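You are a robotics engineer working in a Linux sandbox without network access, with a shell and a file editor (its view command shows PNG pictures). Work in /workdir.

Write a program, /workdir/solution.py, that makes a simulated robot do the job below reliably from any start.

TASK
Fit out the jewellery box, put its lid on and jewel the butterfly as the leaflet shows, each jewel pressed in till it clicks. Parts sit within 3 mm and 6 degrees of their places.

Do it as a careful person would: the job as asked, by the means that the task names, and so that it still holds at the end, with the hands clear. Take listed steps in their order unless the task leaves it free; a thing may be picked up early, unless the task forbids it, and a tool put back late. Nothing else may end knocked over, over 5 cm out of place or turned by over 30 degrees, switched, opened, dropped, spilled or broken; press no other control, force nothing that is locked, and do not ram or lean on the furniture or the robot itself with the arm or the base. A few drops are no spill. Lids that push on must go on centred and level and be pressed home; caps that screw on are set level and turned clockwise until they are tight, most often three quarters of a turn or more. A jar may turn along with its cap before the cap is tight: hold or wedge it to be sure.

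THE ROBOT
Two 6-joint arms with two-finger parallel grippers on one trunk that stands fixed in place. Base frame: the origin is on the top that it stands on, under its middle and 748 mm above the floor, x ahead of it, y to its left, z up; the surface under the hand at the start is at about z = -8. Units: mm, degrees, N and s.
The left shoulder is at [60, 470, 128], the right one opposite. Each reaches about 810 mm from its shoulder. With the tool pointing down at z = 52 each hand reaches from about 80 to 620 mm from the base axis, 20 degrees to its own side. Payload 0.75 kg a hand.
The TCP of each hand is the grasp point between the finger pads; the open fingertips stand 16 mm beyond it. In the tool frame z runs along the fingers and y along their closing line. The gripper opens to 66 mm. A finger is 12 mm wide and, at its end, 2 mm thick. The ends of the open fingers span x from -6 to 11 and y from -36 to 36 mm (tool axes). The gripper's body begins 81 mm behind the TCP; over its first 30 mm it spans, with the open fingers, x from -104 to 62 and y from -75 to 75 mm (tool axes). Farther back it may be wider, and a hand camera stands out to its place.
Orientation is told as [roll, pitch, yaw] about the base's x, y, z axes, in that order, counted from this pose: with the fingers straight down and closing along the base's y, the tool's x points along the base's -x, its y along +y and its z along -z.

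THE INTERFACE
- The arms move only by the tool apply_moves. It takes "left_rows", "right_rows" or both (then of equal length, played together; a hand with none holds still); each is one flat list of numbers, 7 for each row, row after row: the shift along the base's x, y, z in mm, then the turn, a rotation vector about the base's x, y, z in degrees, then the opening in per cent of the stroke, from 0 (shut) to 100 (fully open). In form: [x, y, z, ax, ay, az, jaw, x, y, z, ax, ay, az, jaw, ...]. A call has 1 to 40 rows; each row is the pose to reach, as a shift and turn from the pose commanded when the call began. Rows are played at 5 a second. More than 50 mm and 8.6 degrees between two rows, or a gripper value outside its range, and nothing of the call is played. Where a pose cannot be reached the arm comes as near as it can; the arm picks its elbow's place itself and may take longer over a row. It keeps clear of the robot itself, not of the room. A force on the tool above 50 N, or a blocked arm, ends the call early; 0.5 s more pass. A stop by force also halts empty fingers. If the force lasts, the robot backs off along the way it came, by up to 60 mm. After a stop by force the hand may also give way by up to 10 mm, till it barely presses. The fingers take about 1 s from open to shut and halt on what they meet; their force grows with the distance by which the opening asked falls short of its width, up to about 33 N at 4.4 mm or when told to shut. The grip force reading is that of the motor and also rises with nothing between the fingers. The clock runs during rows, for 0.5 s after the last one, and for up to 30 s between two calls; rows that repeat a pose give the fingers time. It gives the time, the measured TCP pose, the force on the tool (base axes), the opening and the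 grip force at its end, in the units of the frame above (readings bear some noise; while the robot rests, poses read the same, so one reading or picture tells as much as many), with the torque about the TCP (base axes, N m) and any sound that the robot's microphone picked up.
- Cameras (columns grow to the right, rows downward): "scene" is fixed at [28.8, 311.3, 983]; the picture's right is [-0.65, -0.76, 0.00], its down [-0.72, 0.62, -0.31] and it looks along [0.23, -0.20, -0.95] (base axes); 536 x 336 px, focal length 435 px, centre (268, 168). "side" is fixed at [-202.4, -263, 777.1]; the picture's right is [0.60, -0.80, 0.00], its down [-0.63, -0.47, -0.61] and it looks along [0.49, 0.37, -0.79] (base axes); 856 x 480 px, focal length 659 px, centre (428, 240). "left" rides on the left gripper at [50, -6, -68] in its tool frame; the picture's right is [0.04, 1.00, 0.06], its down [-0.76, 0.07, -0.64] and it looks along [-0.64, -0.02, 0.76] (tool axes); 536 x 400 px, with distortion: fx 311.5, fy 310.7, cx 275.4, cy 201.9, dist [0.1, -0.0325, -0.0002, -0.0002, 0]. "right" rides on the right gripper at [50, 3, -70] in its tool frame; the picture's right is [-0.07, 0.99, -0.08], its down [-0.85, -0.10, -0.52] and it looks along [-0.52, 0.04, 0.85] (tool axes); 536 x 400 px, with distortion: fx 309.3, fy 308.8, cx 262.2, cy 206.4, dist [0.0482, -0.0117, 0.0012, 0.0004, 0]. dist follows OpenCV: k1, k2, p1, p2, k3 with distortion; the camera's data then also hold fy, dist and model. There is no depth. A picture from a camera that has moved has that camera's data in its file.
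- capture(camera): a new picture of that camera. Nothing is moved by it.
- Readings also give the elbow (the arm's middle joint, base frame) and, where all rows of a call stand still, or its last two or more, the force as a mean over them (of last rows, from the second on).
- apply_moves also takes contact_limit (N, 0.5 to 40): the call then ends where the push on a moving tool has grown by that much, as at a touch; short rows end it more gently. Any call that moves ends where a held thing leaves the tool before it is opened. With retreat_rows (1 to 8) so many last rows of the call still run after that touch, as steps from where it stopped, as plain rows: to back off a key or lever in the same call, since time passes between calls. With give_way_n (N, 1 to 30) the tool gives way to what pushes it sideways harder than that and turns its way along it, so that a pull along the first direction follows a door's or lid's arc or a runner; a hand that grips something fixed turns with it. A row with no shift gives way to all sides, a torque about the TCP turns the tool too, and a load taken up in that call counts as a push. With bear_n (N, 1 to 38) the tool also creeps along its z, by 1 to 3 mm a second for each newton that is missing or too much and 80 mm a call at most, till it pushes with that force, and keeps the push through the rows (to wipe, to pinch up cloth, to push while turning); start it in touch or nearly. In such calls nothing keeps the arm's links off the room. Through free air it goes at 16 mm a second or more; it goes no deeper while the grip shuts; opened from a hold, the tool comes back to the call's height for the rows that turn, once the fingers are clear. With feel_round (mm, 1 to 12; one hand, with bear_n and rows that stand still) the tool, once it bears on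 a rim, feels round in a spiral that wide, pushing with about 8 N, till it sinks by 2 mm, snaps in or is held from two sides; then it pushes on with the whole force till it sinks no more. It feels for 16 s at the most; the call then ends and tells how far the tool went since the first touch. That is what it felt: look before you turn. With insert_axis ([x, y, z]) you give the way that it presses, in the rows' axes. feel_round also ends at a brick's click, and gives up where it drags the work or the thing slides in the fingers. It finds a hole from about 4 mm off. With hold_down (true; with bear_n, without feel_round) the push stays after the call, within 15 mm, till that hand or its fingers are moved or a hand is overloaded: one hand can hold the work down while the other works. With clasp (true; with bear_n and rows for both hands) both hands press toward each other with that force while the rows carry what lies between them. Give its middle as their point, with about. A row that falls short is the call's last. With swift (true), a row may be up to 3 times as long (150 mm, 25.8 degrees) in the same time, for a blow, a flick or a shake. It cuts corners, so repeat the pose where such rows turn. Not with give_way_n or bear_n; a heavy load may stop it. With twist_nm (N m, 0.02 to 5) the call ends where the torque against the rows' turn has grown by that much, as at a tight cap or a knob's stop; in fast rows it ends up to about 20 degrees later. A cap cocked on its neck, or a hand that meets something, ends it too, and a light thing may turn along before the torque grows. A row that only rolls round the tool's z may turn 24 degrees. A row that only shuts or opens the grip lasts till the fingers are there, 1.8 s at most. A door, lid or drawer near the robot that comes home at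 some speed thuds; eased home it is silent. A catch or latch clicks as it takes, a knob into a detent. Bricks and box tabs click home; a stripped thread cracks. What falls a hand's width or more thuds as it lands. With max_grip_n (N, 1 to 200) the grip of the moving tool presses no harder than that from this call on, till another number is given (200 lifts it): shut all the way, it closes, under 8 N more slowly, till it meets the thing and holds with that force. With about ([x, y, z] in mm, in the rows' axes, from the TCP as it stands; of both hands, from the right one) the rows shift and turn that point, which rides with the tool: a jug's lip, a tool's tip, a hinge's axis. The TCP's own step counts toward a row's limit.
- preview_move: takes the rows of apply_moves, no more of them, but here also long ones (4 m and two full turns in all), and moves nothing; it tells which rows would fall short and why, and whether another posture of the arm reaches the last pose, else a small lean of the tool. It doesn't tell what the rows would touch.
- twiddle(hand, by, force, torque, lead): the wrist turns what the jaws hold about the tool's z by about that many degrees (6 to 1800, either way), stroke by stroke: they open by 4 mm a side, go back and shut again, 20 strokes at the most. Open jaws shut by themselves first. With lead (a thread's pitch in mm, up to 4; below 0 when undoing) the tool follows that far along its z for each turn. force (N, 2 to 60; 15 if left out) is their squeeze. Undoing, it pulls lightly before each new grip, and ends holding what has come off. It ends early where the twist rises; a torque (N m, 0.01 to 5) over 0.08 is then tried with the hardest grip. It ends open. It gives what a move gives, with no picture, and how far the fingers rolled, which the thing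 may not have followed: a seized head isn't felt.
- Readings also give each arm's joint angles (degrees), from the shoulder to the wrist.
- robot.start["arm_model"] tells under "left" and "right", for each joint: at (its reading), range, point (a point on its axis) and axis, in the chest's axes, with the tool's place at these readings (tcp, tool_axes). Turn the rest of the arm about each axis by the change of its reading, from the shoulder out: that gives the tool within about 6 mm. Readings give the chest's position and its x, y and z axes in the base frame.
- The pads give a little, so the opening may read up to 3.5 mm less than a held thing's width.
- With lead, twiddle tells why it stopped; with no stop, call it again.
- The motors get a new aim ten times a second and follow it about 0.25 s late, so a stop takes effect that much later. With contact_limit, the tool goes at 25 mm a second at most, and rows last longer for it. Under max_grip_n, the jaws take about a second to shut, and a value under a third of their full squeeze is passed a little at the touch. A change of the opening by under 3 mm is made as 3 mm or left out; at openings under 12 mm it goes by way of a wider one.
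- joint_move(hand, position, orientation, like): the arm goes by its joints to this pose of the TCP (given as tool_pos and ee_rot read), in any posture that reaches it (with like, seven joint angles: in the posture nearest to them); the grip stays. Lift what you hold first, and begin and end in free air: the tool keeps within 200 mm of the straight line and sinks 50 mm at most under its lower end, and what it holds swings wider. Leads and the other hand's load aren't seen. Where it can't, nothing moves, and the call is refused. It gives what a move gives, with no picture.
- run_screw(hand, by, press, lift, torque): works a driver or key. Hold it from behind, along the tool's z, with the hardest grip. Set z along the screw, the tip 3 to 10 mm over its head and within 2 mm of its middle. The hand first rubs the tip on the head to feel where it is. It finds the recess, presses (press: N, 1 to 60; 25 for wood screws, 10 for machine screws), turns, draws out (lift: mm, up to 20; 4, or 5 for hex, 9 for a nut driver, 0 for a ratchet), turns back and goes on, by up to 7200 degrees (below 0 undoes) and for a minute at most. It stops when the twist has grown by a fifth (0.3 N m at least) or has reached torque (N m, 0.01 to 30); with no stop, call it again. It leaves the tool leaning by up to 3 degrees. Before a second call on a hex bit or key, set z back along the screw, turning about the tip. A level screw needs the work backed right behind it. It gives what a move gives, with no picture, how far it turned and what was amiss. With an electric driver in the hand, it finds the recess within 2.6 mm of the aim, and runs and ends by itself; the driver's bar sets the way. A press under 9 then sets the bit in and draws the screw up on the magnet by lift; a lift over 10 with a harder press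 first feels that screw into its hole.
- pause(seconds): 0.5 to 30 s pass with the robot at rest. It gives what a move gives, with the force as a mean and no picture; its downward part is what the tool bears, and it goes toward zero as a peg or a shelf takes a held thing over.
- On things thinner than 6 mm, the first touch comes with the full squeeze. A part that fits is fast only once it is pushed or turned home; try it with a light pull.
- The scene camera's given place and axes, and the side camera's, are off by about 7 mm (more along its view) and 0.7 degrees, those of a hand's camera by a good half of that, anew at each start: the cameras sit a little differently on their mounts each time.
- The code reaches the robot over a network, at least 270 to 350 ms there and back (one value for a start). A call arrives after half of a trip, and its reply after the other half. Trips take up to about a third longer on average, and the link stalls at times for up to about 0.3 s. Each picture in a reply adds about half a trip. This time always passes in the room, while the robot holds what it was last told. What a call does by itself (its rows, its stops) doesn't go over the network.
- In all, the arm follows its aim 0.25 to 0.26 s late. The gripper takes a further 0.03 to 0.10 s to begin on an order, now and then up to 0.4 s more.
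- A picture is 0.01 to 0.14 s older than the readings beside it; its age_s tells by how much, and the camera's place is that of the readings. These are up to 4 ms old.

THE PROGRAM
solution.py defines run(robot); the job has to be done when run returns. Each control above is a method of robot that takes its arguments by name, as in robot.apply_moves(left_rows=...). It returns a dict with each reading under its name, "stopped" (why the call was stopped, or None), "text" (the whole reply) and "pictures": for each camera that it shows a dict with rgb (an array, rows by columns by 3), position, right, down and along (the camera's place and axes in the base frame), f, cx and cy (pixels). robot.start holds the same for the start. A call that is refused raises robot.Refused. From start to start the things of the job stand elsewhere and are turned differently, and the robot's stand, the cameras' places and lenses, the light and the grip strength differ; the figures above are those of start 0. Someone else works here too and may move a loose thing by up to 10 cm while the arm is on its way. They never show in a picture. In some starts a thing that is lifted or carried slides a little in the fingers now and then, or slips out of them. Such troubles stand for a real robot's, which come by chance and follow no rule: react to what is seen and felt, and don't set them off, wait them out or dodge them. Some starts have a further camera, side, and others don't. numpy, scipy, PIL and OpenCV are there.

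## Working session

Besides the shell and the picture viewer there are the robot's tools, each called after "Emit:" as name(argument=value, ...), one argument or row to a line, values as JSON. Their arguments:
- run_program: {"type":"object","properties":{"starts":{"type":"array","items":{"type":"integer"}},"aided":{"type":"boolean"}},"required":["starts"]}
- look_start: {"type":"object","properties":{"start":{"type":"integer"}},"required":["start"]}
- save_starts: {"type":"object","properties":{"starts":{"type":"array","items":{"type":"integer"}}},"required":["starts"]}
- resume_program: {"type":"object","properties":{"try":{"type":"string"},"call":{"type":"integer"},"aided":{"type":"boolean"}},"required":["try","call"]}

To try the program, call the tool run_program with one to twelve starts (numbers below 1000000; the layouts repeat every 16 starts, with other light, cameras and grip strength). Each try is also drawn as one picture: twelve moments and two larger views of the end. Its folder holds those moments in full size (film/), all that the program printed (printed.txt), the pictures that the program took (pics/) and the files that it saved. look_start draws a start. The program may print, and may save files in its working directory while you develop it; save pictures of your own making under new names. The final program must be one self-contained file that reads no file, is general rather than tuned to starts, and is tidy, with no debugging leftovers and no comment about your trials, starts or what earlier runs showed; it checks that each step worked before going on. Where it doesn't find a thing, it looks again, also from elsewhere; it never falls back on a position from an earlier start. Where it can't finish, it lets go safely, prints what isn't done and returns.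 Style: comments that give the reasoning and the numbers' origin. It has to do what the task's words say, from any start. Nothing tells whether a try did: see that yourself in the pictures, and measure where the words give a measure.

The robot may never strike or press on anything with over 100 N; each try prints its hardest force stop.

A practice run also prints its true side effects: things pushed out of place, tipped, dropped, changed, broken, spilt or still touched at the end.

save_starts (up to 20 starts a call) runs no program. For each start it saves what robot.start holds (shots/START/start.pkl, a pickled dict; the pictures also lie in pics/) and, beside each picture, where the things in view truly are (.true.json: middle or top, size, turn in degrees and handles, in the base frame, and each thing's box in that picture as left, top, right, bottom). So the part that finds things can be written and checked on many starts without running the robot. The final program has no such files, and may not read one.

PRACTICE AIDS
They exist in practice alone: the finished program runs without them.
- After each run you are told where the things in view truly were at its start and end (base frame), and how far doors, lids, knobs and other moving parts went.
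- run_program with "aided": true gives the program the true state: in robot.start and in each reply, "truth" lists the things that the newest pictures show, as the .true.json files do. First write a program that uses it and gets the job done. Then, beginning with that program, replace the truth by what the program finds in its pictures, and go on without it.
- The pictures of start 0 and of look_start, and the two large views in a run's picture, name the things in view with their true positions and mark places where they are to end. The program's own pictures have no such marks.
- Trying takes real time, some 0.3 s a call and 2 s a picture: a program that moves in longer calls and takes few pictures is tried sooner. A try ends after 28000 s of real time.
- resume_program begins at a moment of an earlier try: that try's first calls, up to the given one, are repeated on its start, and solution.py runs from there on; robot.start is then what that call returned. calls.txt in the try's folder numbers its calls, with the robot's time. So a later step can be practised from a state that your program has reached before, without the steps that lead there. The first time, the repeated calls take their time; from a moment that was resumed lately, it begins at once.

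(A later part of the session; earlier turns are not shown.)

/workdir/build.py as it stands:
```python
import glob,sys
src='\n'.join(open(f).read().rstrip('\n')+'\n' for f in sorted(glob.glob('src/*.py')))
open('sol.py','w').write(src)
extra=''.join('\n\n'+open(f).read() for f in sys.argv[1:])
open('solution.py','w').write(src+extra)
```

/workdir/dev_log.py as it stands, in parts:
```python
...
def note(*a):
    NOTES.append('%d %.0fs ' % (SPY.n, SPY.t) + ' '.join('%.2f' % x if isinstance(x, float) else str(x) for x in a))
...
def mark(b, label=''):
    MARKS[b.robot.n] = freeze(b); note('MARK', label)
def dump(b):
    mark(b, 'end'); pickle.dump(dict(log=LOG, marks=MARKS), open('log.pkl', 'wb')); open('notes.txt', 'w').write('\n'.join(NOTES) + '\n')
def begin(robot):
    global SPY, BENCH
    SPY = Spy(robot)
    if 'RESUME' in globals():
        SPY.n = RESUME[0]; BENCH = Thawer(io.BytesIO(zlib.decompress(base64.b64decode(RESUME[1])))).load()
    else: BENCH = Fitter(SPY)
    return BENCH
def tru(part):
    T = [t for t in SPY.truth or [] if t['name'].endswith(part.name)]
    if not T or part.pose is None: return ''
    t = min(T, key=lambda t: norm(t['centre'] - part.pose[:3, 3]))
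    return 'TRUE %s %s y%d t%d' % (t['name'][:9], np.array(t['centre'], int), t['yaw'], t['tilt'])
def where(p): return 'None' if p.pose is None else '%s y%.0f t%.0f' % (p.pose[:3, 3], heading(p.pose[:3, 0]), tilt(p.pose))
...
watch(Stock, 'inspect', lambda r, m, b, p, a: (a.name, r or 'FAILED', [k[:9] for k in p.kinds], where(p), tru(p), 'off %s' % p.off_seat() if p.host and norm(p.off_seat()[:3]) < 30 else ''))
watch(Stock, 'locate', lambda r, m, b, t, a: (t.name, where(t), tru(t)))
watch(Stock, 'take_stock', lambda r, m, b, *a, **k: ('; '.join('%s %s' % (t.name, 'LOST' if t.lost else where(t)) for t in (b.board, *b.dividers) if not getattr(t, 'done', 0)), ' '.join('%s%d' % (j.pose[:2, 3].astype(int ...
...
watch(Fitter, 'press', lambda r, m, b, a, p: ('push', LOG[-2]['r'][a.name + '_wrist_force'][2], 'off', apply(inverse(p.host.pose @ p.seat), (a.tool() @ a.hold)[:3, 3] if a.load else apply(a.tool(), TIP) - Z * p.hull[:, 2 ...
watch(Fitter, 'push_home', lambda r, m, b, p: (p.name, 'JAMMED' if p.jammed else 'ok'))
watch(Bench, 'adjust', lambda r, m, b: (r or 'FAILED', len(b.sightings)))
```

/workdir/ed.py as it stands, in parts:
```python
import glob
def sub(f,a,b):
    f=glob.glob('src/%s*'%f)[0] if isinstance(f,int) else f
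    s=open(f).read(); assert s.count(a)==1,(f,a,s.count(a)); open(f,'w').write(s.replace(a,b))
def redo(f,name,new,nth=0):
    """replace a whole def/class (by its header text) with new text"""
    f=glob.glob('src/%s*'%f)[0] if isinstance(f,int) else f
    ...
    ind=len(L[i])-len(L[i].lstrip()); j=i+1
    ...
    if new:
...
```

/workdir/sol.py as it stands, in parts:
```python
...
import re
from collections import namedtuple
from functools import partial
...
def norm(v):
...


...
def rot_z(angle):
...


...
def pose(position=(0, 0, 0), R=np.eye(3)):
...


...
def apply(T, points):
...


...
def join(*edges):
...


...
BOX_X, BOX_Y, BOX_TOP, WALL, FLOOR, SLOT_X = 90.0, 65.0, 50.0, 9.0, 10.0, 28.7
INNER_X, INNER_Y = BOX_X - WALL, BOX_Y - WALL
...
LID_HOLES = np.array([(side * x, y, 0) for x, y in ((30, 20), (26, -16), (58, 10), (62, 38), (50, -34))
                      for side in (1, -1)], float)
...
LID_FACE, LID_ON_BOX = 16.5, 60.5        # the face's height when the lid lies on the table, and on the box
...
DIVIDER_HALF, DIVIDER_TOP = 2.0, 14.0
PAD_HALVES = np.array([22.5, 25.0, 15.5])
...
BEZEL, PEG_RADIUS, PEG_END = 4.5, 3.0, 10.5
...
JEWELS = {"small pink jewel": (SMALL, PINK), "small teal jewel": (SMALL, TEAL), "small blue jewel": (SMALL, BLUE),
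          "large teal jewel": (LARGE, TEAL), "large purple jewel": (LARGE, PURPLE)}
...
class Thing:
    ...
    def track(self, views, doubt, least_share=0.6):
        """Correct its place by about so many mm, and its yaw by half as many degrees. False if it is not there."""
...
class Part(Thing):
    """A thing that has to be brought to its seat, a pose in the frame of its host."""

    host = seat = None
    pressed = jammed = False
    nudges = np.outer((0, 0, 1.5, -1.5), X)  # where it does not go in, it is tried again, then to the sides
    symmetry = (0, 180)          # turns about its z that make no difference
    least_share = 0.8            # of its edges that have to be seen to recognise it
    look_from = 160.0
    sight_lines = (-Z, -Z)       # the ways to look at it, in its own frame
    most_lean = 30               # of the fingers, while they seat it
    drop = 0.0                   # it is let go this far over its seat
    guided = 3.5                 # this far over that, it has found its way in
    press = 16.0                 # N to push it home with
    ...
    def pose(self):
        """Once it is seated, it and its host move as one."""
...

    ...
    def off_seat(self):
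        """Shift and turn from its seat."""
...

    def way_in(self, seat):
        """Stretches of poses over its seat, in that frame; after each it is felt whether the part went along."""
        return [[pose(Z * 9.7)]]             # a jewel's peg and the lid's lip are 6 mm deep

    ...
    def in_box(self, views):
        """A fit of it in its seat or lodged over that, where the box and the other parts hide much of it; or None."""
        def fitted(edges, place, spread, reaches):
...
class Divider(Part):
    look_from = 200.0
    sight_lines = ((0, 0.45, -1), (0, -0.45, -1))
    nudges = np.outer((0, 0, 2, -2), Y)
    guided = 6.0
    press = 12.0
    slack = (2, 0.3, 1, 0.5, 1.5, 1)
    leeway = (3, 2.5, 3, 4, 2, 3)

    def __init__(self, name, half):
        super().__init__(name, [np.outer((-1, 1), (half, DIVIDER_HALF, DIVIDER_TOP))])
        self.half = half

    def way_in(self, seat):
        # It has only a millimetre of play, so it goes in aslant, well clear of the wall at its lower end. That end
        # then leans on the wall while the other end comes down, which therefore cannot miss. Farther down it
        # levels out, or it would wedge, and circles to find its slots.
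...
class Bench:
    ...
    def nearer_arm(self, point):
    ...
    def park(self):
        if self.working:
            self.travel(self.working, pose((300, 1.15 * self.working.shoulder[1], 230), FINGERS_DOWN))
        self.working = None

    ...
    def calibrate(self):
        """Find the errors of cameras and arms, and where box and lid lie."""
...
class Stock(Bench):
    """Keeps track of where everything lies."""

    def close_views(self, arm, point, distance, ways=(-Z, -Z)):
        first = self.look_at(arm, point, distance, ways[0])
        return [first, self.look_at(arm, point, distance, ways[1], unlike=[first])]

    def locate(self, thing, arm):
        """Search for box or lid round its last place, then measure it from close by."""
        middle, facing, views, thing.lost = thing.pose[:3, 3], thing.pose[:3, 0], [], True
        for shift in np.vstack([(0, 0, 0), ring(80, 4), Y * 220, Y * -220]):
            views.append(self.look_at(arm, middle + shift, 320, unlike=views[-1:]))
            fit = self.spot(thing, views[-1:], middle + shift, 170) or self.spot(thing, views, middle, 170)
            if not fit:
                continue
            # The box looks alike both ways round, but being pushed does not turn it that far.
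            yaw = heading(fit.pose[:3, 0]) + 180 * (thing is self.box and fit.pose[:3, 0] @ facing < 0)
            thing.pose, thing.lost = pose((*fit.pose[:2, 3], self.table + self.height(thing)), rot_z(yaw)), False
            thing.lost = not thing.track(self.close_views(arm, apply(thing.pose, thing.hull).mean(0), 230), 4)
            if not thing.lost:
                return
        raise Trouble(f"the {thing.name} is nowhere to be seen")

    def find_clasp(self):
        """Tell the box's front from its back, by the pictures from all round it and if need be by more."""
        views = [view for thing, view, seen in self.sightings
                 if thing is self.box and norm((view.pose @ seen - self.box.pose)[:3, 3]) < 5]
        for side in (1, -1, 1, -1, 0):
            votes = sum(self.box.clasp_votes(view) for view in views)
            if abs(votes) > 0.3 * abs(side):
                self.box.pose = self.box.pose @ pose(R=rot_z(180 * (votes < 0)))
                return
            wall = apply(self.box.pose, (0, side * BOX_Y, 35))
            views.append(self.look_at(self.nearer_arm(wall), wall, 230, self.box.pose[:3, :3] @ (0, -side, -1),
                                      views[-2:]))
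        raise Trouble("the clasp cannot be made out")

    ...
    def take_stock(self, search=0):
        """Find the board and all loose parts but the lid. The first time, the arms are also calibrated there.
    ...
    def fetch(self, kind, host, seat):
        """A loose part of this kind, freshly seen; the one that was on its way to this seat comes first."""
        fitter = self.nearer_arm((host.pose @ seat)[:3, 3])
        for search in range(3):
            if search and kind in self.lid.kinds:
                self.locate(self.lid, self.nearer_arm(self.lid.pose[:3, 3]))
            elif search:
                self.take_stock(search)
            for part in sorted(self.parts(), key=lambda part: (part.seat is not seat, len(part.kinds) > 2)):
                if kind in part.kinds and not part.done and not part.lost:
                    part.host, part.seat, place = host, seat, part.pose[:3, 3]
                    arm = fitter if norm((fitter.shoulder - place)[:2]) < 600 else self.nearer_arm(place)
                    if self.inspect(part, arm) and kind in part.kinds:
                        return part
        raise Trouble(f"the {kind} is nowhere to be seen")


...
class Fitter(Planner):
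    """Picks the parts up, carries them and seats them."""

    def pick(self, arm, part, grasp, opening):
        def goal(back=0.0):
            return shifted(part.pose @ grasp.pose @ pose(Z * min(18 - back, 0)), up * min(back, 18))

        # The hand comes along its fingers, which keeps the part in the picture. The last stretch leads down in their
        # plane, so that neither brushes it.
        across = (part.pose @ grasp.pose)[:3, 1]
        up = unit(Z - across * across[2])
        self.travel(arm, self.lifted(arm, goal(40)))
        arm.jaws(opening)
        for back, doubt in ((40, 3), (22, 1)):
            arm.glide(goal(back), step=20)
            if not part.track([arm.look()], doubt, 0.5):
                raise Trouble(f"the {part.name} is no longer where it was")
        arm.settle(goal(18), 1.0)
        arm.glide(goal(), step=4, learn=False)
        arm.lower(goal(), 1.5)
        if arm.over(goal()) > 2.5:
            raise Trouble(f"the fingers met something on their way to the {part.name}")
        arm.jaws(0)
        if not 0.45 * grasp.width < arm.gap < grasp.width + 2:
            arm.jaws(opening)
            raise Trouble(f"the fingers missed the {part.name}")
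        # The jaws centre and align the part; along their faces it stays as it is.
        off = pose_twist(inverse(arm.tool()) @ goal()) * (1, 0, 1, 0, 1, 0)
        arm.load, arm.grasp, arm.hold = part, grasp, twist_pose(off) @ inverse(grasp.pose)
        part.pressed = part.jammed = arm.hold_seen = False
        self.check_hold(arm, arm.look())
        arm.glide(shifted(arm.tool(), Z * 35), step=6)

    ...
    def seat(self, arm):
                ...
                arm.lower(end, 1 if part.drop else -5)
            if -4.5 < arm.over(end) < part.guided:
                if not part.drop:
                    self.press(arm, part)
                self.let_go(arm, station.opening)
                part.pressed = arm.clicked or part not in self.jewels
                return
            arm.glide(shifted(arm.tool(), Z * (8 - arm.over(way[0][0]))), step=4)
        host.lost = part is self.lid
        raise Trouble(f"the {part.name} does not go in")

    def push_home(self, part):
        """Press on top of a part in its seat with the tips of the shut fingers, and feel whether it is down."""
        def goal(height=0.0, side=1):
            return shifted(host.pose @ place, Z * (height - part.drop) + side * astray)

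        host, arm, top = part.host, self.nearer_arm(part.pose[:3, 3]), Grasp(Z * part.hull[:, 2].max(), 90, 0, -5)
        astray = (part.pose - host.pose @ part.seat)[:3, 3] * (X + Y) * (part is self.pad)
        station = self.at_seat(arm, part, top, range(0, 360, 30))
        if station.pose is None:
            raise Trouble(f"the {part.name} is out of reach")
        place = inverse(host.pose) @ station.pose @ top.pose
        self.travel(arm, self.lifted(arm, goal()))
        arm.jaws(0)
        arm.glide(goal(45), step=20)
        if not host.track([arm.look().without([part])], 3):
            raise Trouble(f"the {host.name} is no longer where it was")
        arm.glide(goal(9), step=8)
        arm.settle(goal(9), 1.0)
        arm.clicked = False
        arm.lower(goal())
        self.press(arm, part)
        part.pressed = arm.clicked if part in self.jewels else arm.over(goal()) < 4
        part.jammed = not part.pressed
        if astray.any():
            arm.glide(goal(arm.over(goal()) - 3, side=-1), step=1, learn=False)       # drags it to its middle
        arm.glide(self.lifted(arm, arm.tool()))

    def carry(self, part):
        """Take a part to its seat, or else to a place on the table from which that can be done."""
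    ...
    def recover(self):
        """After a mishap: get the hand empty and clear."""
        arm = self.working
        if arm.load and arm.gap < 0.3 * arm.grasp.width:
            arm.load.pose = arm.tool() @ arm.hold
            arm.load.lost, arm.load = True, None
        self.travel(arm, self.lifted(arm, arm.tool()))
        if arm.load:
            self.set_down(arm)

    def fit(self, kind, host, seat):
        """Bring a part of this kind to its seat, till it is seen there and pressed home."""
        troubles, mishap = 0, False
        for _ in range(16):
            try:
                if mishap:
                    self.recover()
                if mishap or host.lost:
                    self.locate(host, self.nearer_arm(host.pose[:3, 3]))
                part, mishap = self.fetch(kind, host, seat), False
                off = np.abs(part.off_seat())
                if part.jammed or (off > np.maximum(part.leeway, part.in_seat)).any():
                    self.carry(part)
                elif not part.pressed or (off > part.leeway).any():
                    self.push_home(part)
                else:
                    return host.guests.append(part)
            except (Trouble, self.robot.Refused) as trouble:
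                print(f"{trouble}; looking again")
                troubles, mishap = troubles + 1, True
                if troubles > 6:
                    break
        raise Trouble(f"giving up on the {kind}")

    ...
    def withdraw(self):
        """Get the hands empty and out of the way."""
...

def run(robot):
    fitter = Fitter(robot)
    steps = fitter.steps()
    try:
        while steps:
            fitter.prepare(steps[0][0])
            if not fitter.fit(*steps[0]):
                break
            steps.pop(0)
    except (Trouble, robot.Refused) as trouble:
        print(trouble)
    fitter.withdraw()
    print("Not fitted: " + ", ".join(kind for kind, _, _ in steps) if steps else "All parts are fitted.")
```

```bash
cd /workdir && cat > e7.py <<'E'
from ed import *
redo(80,'prepare','')
redo(80,'steps','')
redo(80,'fit','''    def review(self):
        """Fitting one part may have disturbed another. Such a divider counts as loose again."""
        views = self.locate(self.box)
        for divider in self.dividers:
            self.box.guests.remove(divider)
            fit = divider.in_box(views)
            divider.pose = fit.pose if fit else self.box.pose @ divider.seat
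            if fit and divider.within(divider.leeway):
                self.box.guests.append(divider)

    def advance(self, kind, host, seat):
        """Look at the part for this step and do what it needs next. The step is done once it is seen in its seat."""
        part = self.fetch(kind, host, seat)
        if part.pressed and part.within(part.leeway):
            host.guests.append(part)
            if part is self.pad:
                self.review()
            if part is self.lid:
                self.take_stock()
        elif part.pushes < 2 and (part.within(part.leeway) or part.within(part.in_seat)):
            self.push_home(part)
        else:
            self.carry(part)

    def work(self):
        """Go through the steps in their order. Each gets twenty rounds, and a round with a mishap counts twice."""
        rounds, mishap = Counter(), False
        while self.open_steps():
            kind, host, seat = self.open_steps()[0]
            rounds[id(seat)] += 1 + mishap
            if rounds[id(seat)] > 20:
                return
            try:
                if mishap:
                    self.recover()
                if not self.clasp_found:
                    self.calibrate()
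                    self.find_clasp()
                elif mishap and not (host is self.box and norm((self.lid.pose - host.pose)[:2, 3]) < 120):
                    self.locate(host)        # it may have been pushed; but a box under its lid cannot be measured
                if not self.jewels:
                    self.take_stock()
                self.advance(kind, host, seat)
                mishap = False
            except (Trouble, self.robot.Refused) as trouble:
                print(f"{trouble}; looking again")
                mishap = True
''')
sub(80,'''    """Picks the parts up, carries them and seats them."""
''','''    """Picks the parts up, carries them and seats them."""

    def __init__(self, robot):
        super().__init__(robot)
        # (kind, host, seat) in the leaflet's order. The pad goes in the middle cell on the clasp's side.
        standing = FLOOR + DIVIDER_TOP
        self.steps = [("long divider", self.box, pose(Z * standing)),
                      *[("short divider", self.box, pose((x, 0, standing), rot_z(90))) for x in (SLOT_X, -SLOT_X)],
                      ("ring pad", self.box, pose((0, -(INNER_Y + DIVIDER_HALF) / 2, FLOOR + PAD_HALVES[2]))),
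                      ("lid", self.box, pose(Z * LID_ON_BOX)),
                      *[(kind, self.lid, pose(hole + Z * BEZEL))
                        for kind, pair in zip(JEWELS, LID_HOLES.reshape(-1, 2, 3)) for hole in pair]]

    def open_steps(self):
        return [(kind, host, seat) for kind, host, seat in self.steps
                if not any(part.seat is seat for part in host.guests)]
''')
redo(80,'run','''def run(robot):
    fitter = Fitter(robot)
    fitter.work()
    fitter.withdraw()
    missing = [kind for kind, _, _ in fitter.open_steps()]
    print("Not fitted: " + ", ".join(missing) if missing else "All parts are fitted.")
''')
sub(80,'part.pressed = part.jammed = arm.hold_seen = False','part.pressed, part.pushes, arm.hold_seen = False, 0, False')
sub(80,'''        part.jammed = not part.pressed
''','''        part.pushes += 1
''')
sub(80,'''        arm = self.working
        if arm.load and''','''        arm = self.working
        if not arm:
            return
        if arm.load and''')
sub(80,'''                if self.working:
                    self.recover()
''','''                self.recover()
''')
sub(45,'    pressed = jammed = False\n','    pressed, pushes = False, 0\n')
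sub(45,'''    def way_in(self, seat):
        """Stretches''','''    def within(self, limits):
        return (np.abs(self.off_seat()) < limits).all()

    def way_in(self, seat):
        """Stretches''')
sub(45,'    leeway = (3, 2.5, 3, 4, 2, 3)\n','    leeway, in_seat = (3, 2.5, 3, 4, 2, 3), (4, 3, 10, 6, 6, 3)\n')
sub(60,'''    def locate(self, thing, arm):
        """Search for box or lid round its last place, then measure it from close by."""
        middle, facing, views, thing.lost = thing.pose[:3, 3], thing.pose[:3, 0], [], True
''','''    def locate(self, thing, arm=None):
        """Search for box or lid round its last place, then measure it from close by. Gives those close views."""
        middle, facing, views, thing.lost = thing.pose[:3, 3], thing.pose[:3, 0], [], True
        arm = arm or self.nearer_arm(middle)
''')
sub(60,'''            thing.lost = not thing.track(self.close_views(arm, apply(thing.pose, thing.hull).mean(0), 230), 4)
            if not thing.lost:
                return
''','''            close = self.close_views(arm, apply(thing.pose, thing.hull).mean(0), 230)
            thing.lost = not thing.track(close, 4)
            if not thing.lost:
                return close
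''')
sub(60,'self.locate(self.lid, self.nearer_arm(self.lid.pose[:3, 3]))','self.locate(self.lid)')
sub(60,'''                self.box.pose = self.box.pose @ pose(R=rot_z(180 * (votes < 0)))
''','''                self.box.pose, self.clasp_found = self.box.pose @ pose(R=rot_z(180 * (votes < 0))), True
''')
sub(60,'''    """Keeps track of where everything lies."""
''','''    """Keeps track of where everything lies."""

    clasp_found = False
''')
E
python3 e7.py && cat > dev_run.py <<'E'
def run(robot):
    b = begin(robot)
    _advance = Fitter.advance; last = [None]
    class Enough(BaseException): pass
    def advance(s, kind, host, seat):
        k = [x[2] is seat for x in s.steps].index(True)
        if k >= globals().get('UPTO', 99): raise Enough
        if last[0] is None: note('table', b.table, b.left.errors, b.right.errors, where(b.box), tru(b.box))
        if k != last[0]: mark(b); note('=====', k, kind)
        last[0] = k
        return _advance(s, kind, host, seat)
    Fitter.advance = advance
    try:
        try: b.work()
        except Enough: pass
        b.withdraw()
    except Exception: traceback.print_exc(file=sys.stdout)
    print('done', len(b.box.guests) + len(b.lid.guests), 'calls', SPY.n, 'cpu %.0f' % time.process_time())
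    dump(b)
E
sed -i "s/(p.name, 'JAMMED' if p.jammed else 'ok')/(p.name, 'ok' if p.pressed else 'JAMMED')/; s/lambda r, m, b, t, a: (t.name/lambda r, m, b, t, *a: (t.name/" dev_log.py; python3 build.py dev_log.py dev_run.py; grep -n jammed src/*; sed -n '/def recover/,$p' src/80_fit*; grep -c push_home runs/02[1-3]*/notes.txt | grep -v ':0'
```

```text
    def recover(self):
        """After a mishap: get the hand empty and clear."""
        arm = self.working
        if not arm:
            return
        if arm.load and arm.gap < 0.3 * arm.grasp.width:
            arm.load.pose = arm.tool() @ arm.hold
            arm.load.lost, arm.load = True, None
        self.travel(arm, self.lifted(arm, arm.tool()))
        if arm.load:
            self.set_down(arm)

    def review(self):
        """Fitting one part may have disturbed another. Such a divider counts as loose again."""
        views = self.locate(self.box)
        for divider in self.dividers:
            self.box.guests.remove(divider)
            fit = divider.in_box(views)
            divider.pose = fit.pose if fit else self.box.pose @ divider.seat
            if fit and divider.within(divider.leeway):
                self.box.guests.append(divider)

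    def advance(self, kind, host, seat):
        """Look at the part for this step and do what it needs next. The step is done once it is seen in its seat."""
        part = self.fetch(kind, host, seat)
        if part.pressed and part.within(part.leeway):
            host.guests.append(part)
            if part is self.pad:
                self.review()
            if part is self.lid:
                self.take_stock()
        elif part.pushes < 2 and (part.within(part.leeway) or part.within(part.in_seat)):
            self.push_home(part)
        else:
            self.carry(part)

    def work(self):
        """Go through the steps in their order. Each gets twenty rounds, and a round with a mishap counts twice."""
        rounds, mishap = Counter(), False
        while self.open_steps():
            kind, host, seat = self.open_steps()[0]
            rounds[id(seat)] += 1 + mishap
            if rounds[id(seat)] > 20:
                return
            try:
                if mishap:
                    self.recover()
                if not self.clasp_found:
                    self.calibrate()
                    self.find_clasp()
                elif mishap and not (host is self.box and norm((self.lid.pose - host.pose)[:2, 3]) < 120):
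                    self.locate(host)        # it may have been pushed; but a box under its lid cannot be measured
                if not self.jewels:
                    self.take_stock()
                self.advance(kind, host, seat)
                mishap = False
            except (Trouble, self.robot.Refused) as trouble:
                print(f"{trouble}; looking again")
                mishap = True

    def withdraw(self):
        """Get the hands empty and out of the way."""
        for _ in range(3):
            try:
                self.recover()
                return self.park()
            except (Trouble, self.robot.Refused) as trouble:
                print(trouble)


def run(robot):
    fitter = Fitter(robot)
    fitter.work()
    fitter.withdraw()
    missing = [kind for kind, _, _ in fitter.open_steps()]
    print("Not fitted: " + ", ".join(missing) if missing else "All parts are fitted.")
runs/021_start33/notes.txt:1
runs/021_start34/notes.txt:1
runs/021_start38/notes.txt:1
runs/021_start41/notes.txt:1
runs/021_start53/notes.txt:1
runs/021_start55/notes.txt:1
runs/021_start56/notes.txt:1
runs/021_start58/notes.txt:1
runs/021_start59/notes.txt:2
runs/021_start60/notes.txt:1
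runs/021_start61/notes.txt:1
runs/021_start62/notes.txt:1
runs/022_start41/notes.txt:1
runs/022_start49/notes.txt:1
runs/022_start50/notes.txt:1
runs/022_start54/notes.txt:1
runs/022_start57/notes.txt:1
runs/022_start60/notes.txt:3
runs/022_start63/notes.txt:1
runs/022_start67/notes.txt:1
runs/022_start68/notes.txt:1
runs/022_start74/notes.txt:1
runs/022_start75/notes.txt:2
runs/022_start78/notes.txt:1
runs/023_start75/notes.txt:1
runs/023_start81/notes.txt:3
```

```bash
cd /workdir && python3 - <<'E'
from ed import *
sub(80,'''        host.lost = part is self.lid
''','')
sub(10,'from collections import namedtuple','from collections import Counter, namedtuple')
E
python3 build.py dev_log.py dev_run.py; for s in 75 81; do echo "--- $s"; grep -B8 -A4 push_home runs/023_start$s/notes.txt | grep -v "track box" | cut -c1-190 | head -44; done
```

```text
--- 75
867 2009s lower from [ 0.4 -0.5  9.9] to [-0.3 -0.8 -0.4] push 17.60
874 2020s press push 38.70 off [-0.1 -0.7 -0.3] clicks 0
881 2033s track lid 3 True 1.00/173 [ 0.4  0.5 -0.3 -0.   0.   0.1]
881 2033s inspect left True ['large pur'] [292.9 175.   62. ] y0 t0 TRUE large pur [293 174  64] y23 t0 off [ 0.6  0.4 -0.4 -0.  -0.   0.1]
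885 2042s track lid 3 True 1.00/78 [-0.1 -0.2  0.4 -0.   0.  -0.1]
890 2052s heard: snap
891 2054s lower from [-0.5 -0.5  9.4] to [-0.7 -0.2  0. ] push 17.60
893 2057s press push 8.90 off [-0.6 -0.4  0.1] clicks 1
894 2060s push_home jewel ok
899 2069s track lid 3 True 1.00/171 [-0.2 -0.3 -0.4 -0.   0.   0. ]
899 2069s inspect left True ['large pur'] [292.7 174.8  60.6] y0 t0 TRUE large pur [294 174  63] y22 t0 off [ 0.8  0.7 -1.8 -0.  -0.   0.2]
901 2081s MARK end
--- 81
416 1044s lower from [-0.1  0.7  7.9] to [-0.7  0.4 -1. ] push 2.90
423 1056s in_box 0.82/182 [ 0.6  2.8  2.4 -0.1  0.1 -0.1]
423 1056s inspect left True ['ring pad'] [275.4 171.1  24.8] y178 t0 TRUE purple ri [266 170  23] y-2 t0 off [ 0.6  2.8  2.4 -0.1  0.1 -0.1]
434 1077s lower from [-0.2  0.5  9.3] to [ 0.   1.2 -4.9] push 14.00
436 1080s press push 10.20 off [-0.9  2.8 -4.5] clicks 0
438 1086s push_home ring pad ok
443 1094s in_box 0.83/186 [ 0.3  0.1  2.6 -0.   0.1 -0.2]
443 1094s inspect left True ['ring pad'] [275.8 173.7  25.2] y178 t0 TRUE purple ri [267 173  23] y-3 t0 off [ 0.3  0.1  2.6 -0.   0.1 -0.2]
443 1094s MARK 
--
599 1429s lower from [-0.9 -0.4  9.5] to [-0.7 -0.3  1.1] push 18.20
606 1439s press push 41.10 off [-0.8 -0.1  1.1] clicks 0
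613 1451s track lid 3 True 1.00/288 [ 0.8  2.1  0.  -0.   0.  -0.2]
613 1451s inspect left True ['small pin'] [305.1 124.5  62.5] y-0 t0 TRUE small pin [295 123  63] y28 t0 off [ 0.7 -0.2  0.8  0.  -0.   2.1]
617 1459s track lid 3 True 1.00/102 [-0.6 -0.5  0.1 -0.   0.  -0. ]
622 1468s heard: snap
623 1470s lower from [-0.8 -0.5  9.4] to [-0.9  0.5  0.5] push 16.90
625 1473s press push 11.60 off [-0.5  0.9  0.5] clicks 1
626 1476s push_home jewel ok
631 1484s track lid 3 True 1.00/291 [ 0.4 -0.4 -0.1 -0.   0.  -0. ]
631 1484s inspect left True ['small pin'] [304.8 123.7  61.1] y-0 t0 TRUE small pin [295 122  62] y28 t0 off [ 0.6 -0.1 -0.6  0.  -0.   2.1]
631 1484s MARK 
631 1484s ===== 7 small teal jewel
--
697 1644s lower from [-0.   0.4  9.8] to [ 0.5 -1.2 -0.8] push 13.00
705 1656s press push 44.00 off [-0.6  1.2 -0.8] clicks 0
712 1667s track lid 3 True 0.98/366 [ 0.9  0.5 -0.4 -0.   0.   0. ]
712 1667s inspect left True ['small tea'] [251.  163.9  59.8] y0 t0 TRUE small tea [241 161  63] y22 t0 off [ 0.9  1.6 -1.8  0.  -0.   2.1]
716 1675s track lid 3 True 1.00/110 [-0.3  0.   0.3 -0.   0.  -0.1]
720 1684s heard: snap
722 1687s lower from [-0.3  0.   9.4] to [ 0.1 -0.4  0.3] push 19.90
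724 1690s press push 9.00 off [0.1 0.4 0.2] clicks 1
725 1693s push_home jewel ok
730 1700s track lid 3 True 0.98/347 [ 0.4 -0.4 -0.2 -0.   0.   0.3]
730 1700s inspect left True ['small tea'] [250.9 163.2  59.2] y-0 t0 TRUE small tea [241 161  62] y22 t0 off [ 0.7  1.3 -2.4  0.  -0.   1.9]
730 1700s MARK 
730 1700s ===== 8 small teal jewel
```

```bash
cd /workdir && python3 build.py dev_log.py dev_run.py && python3 -c "import solution" && grep -n "host.lost = part" src/*; grep -n Counter src/10*
```

```text
4:from collections import Counter, namedtuple
```

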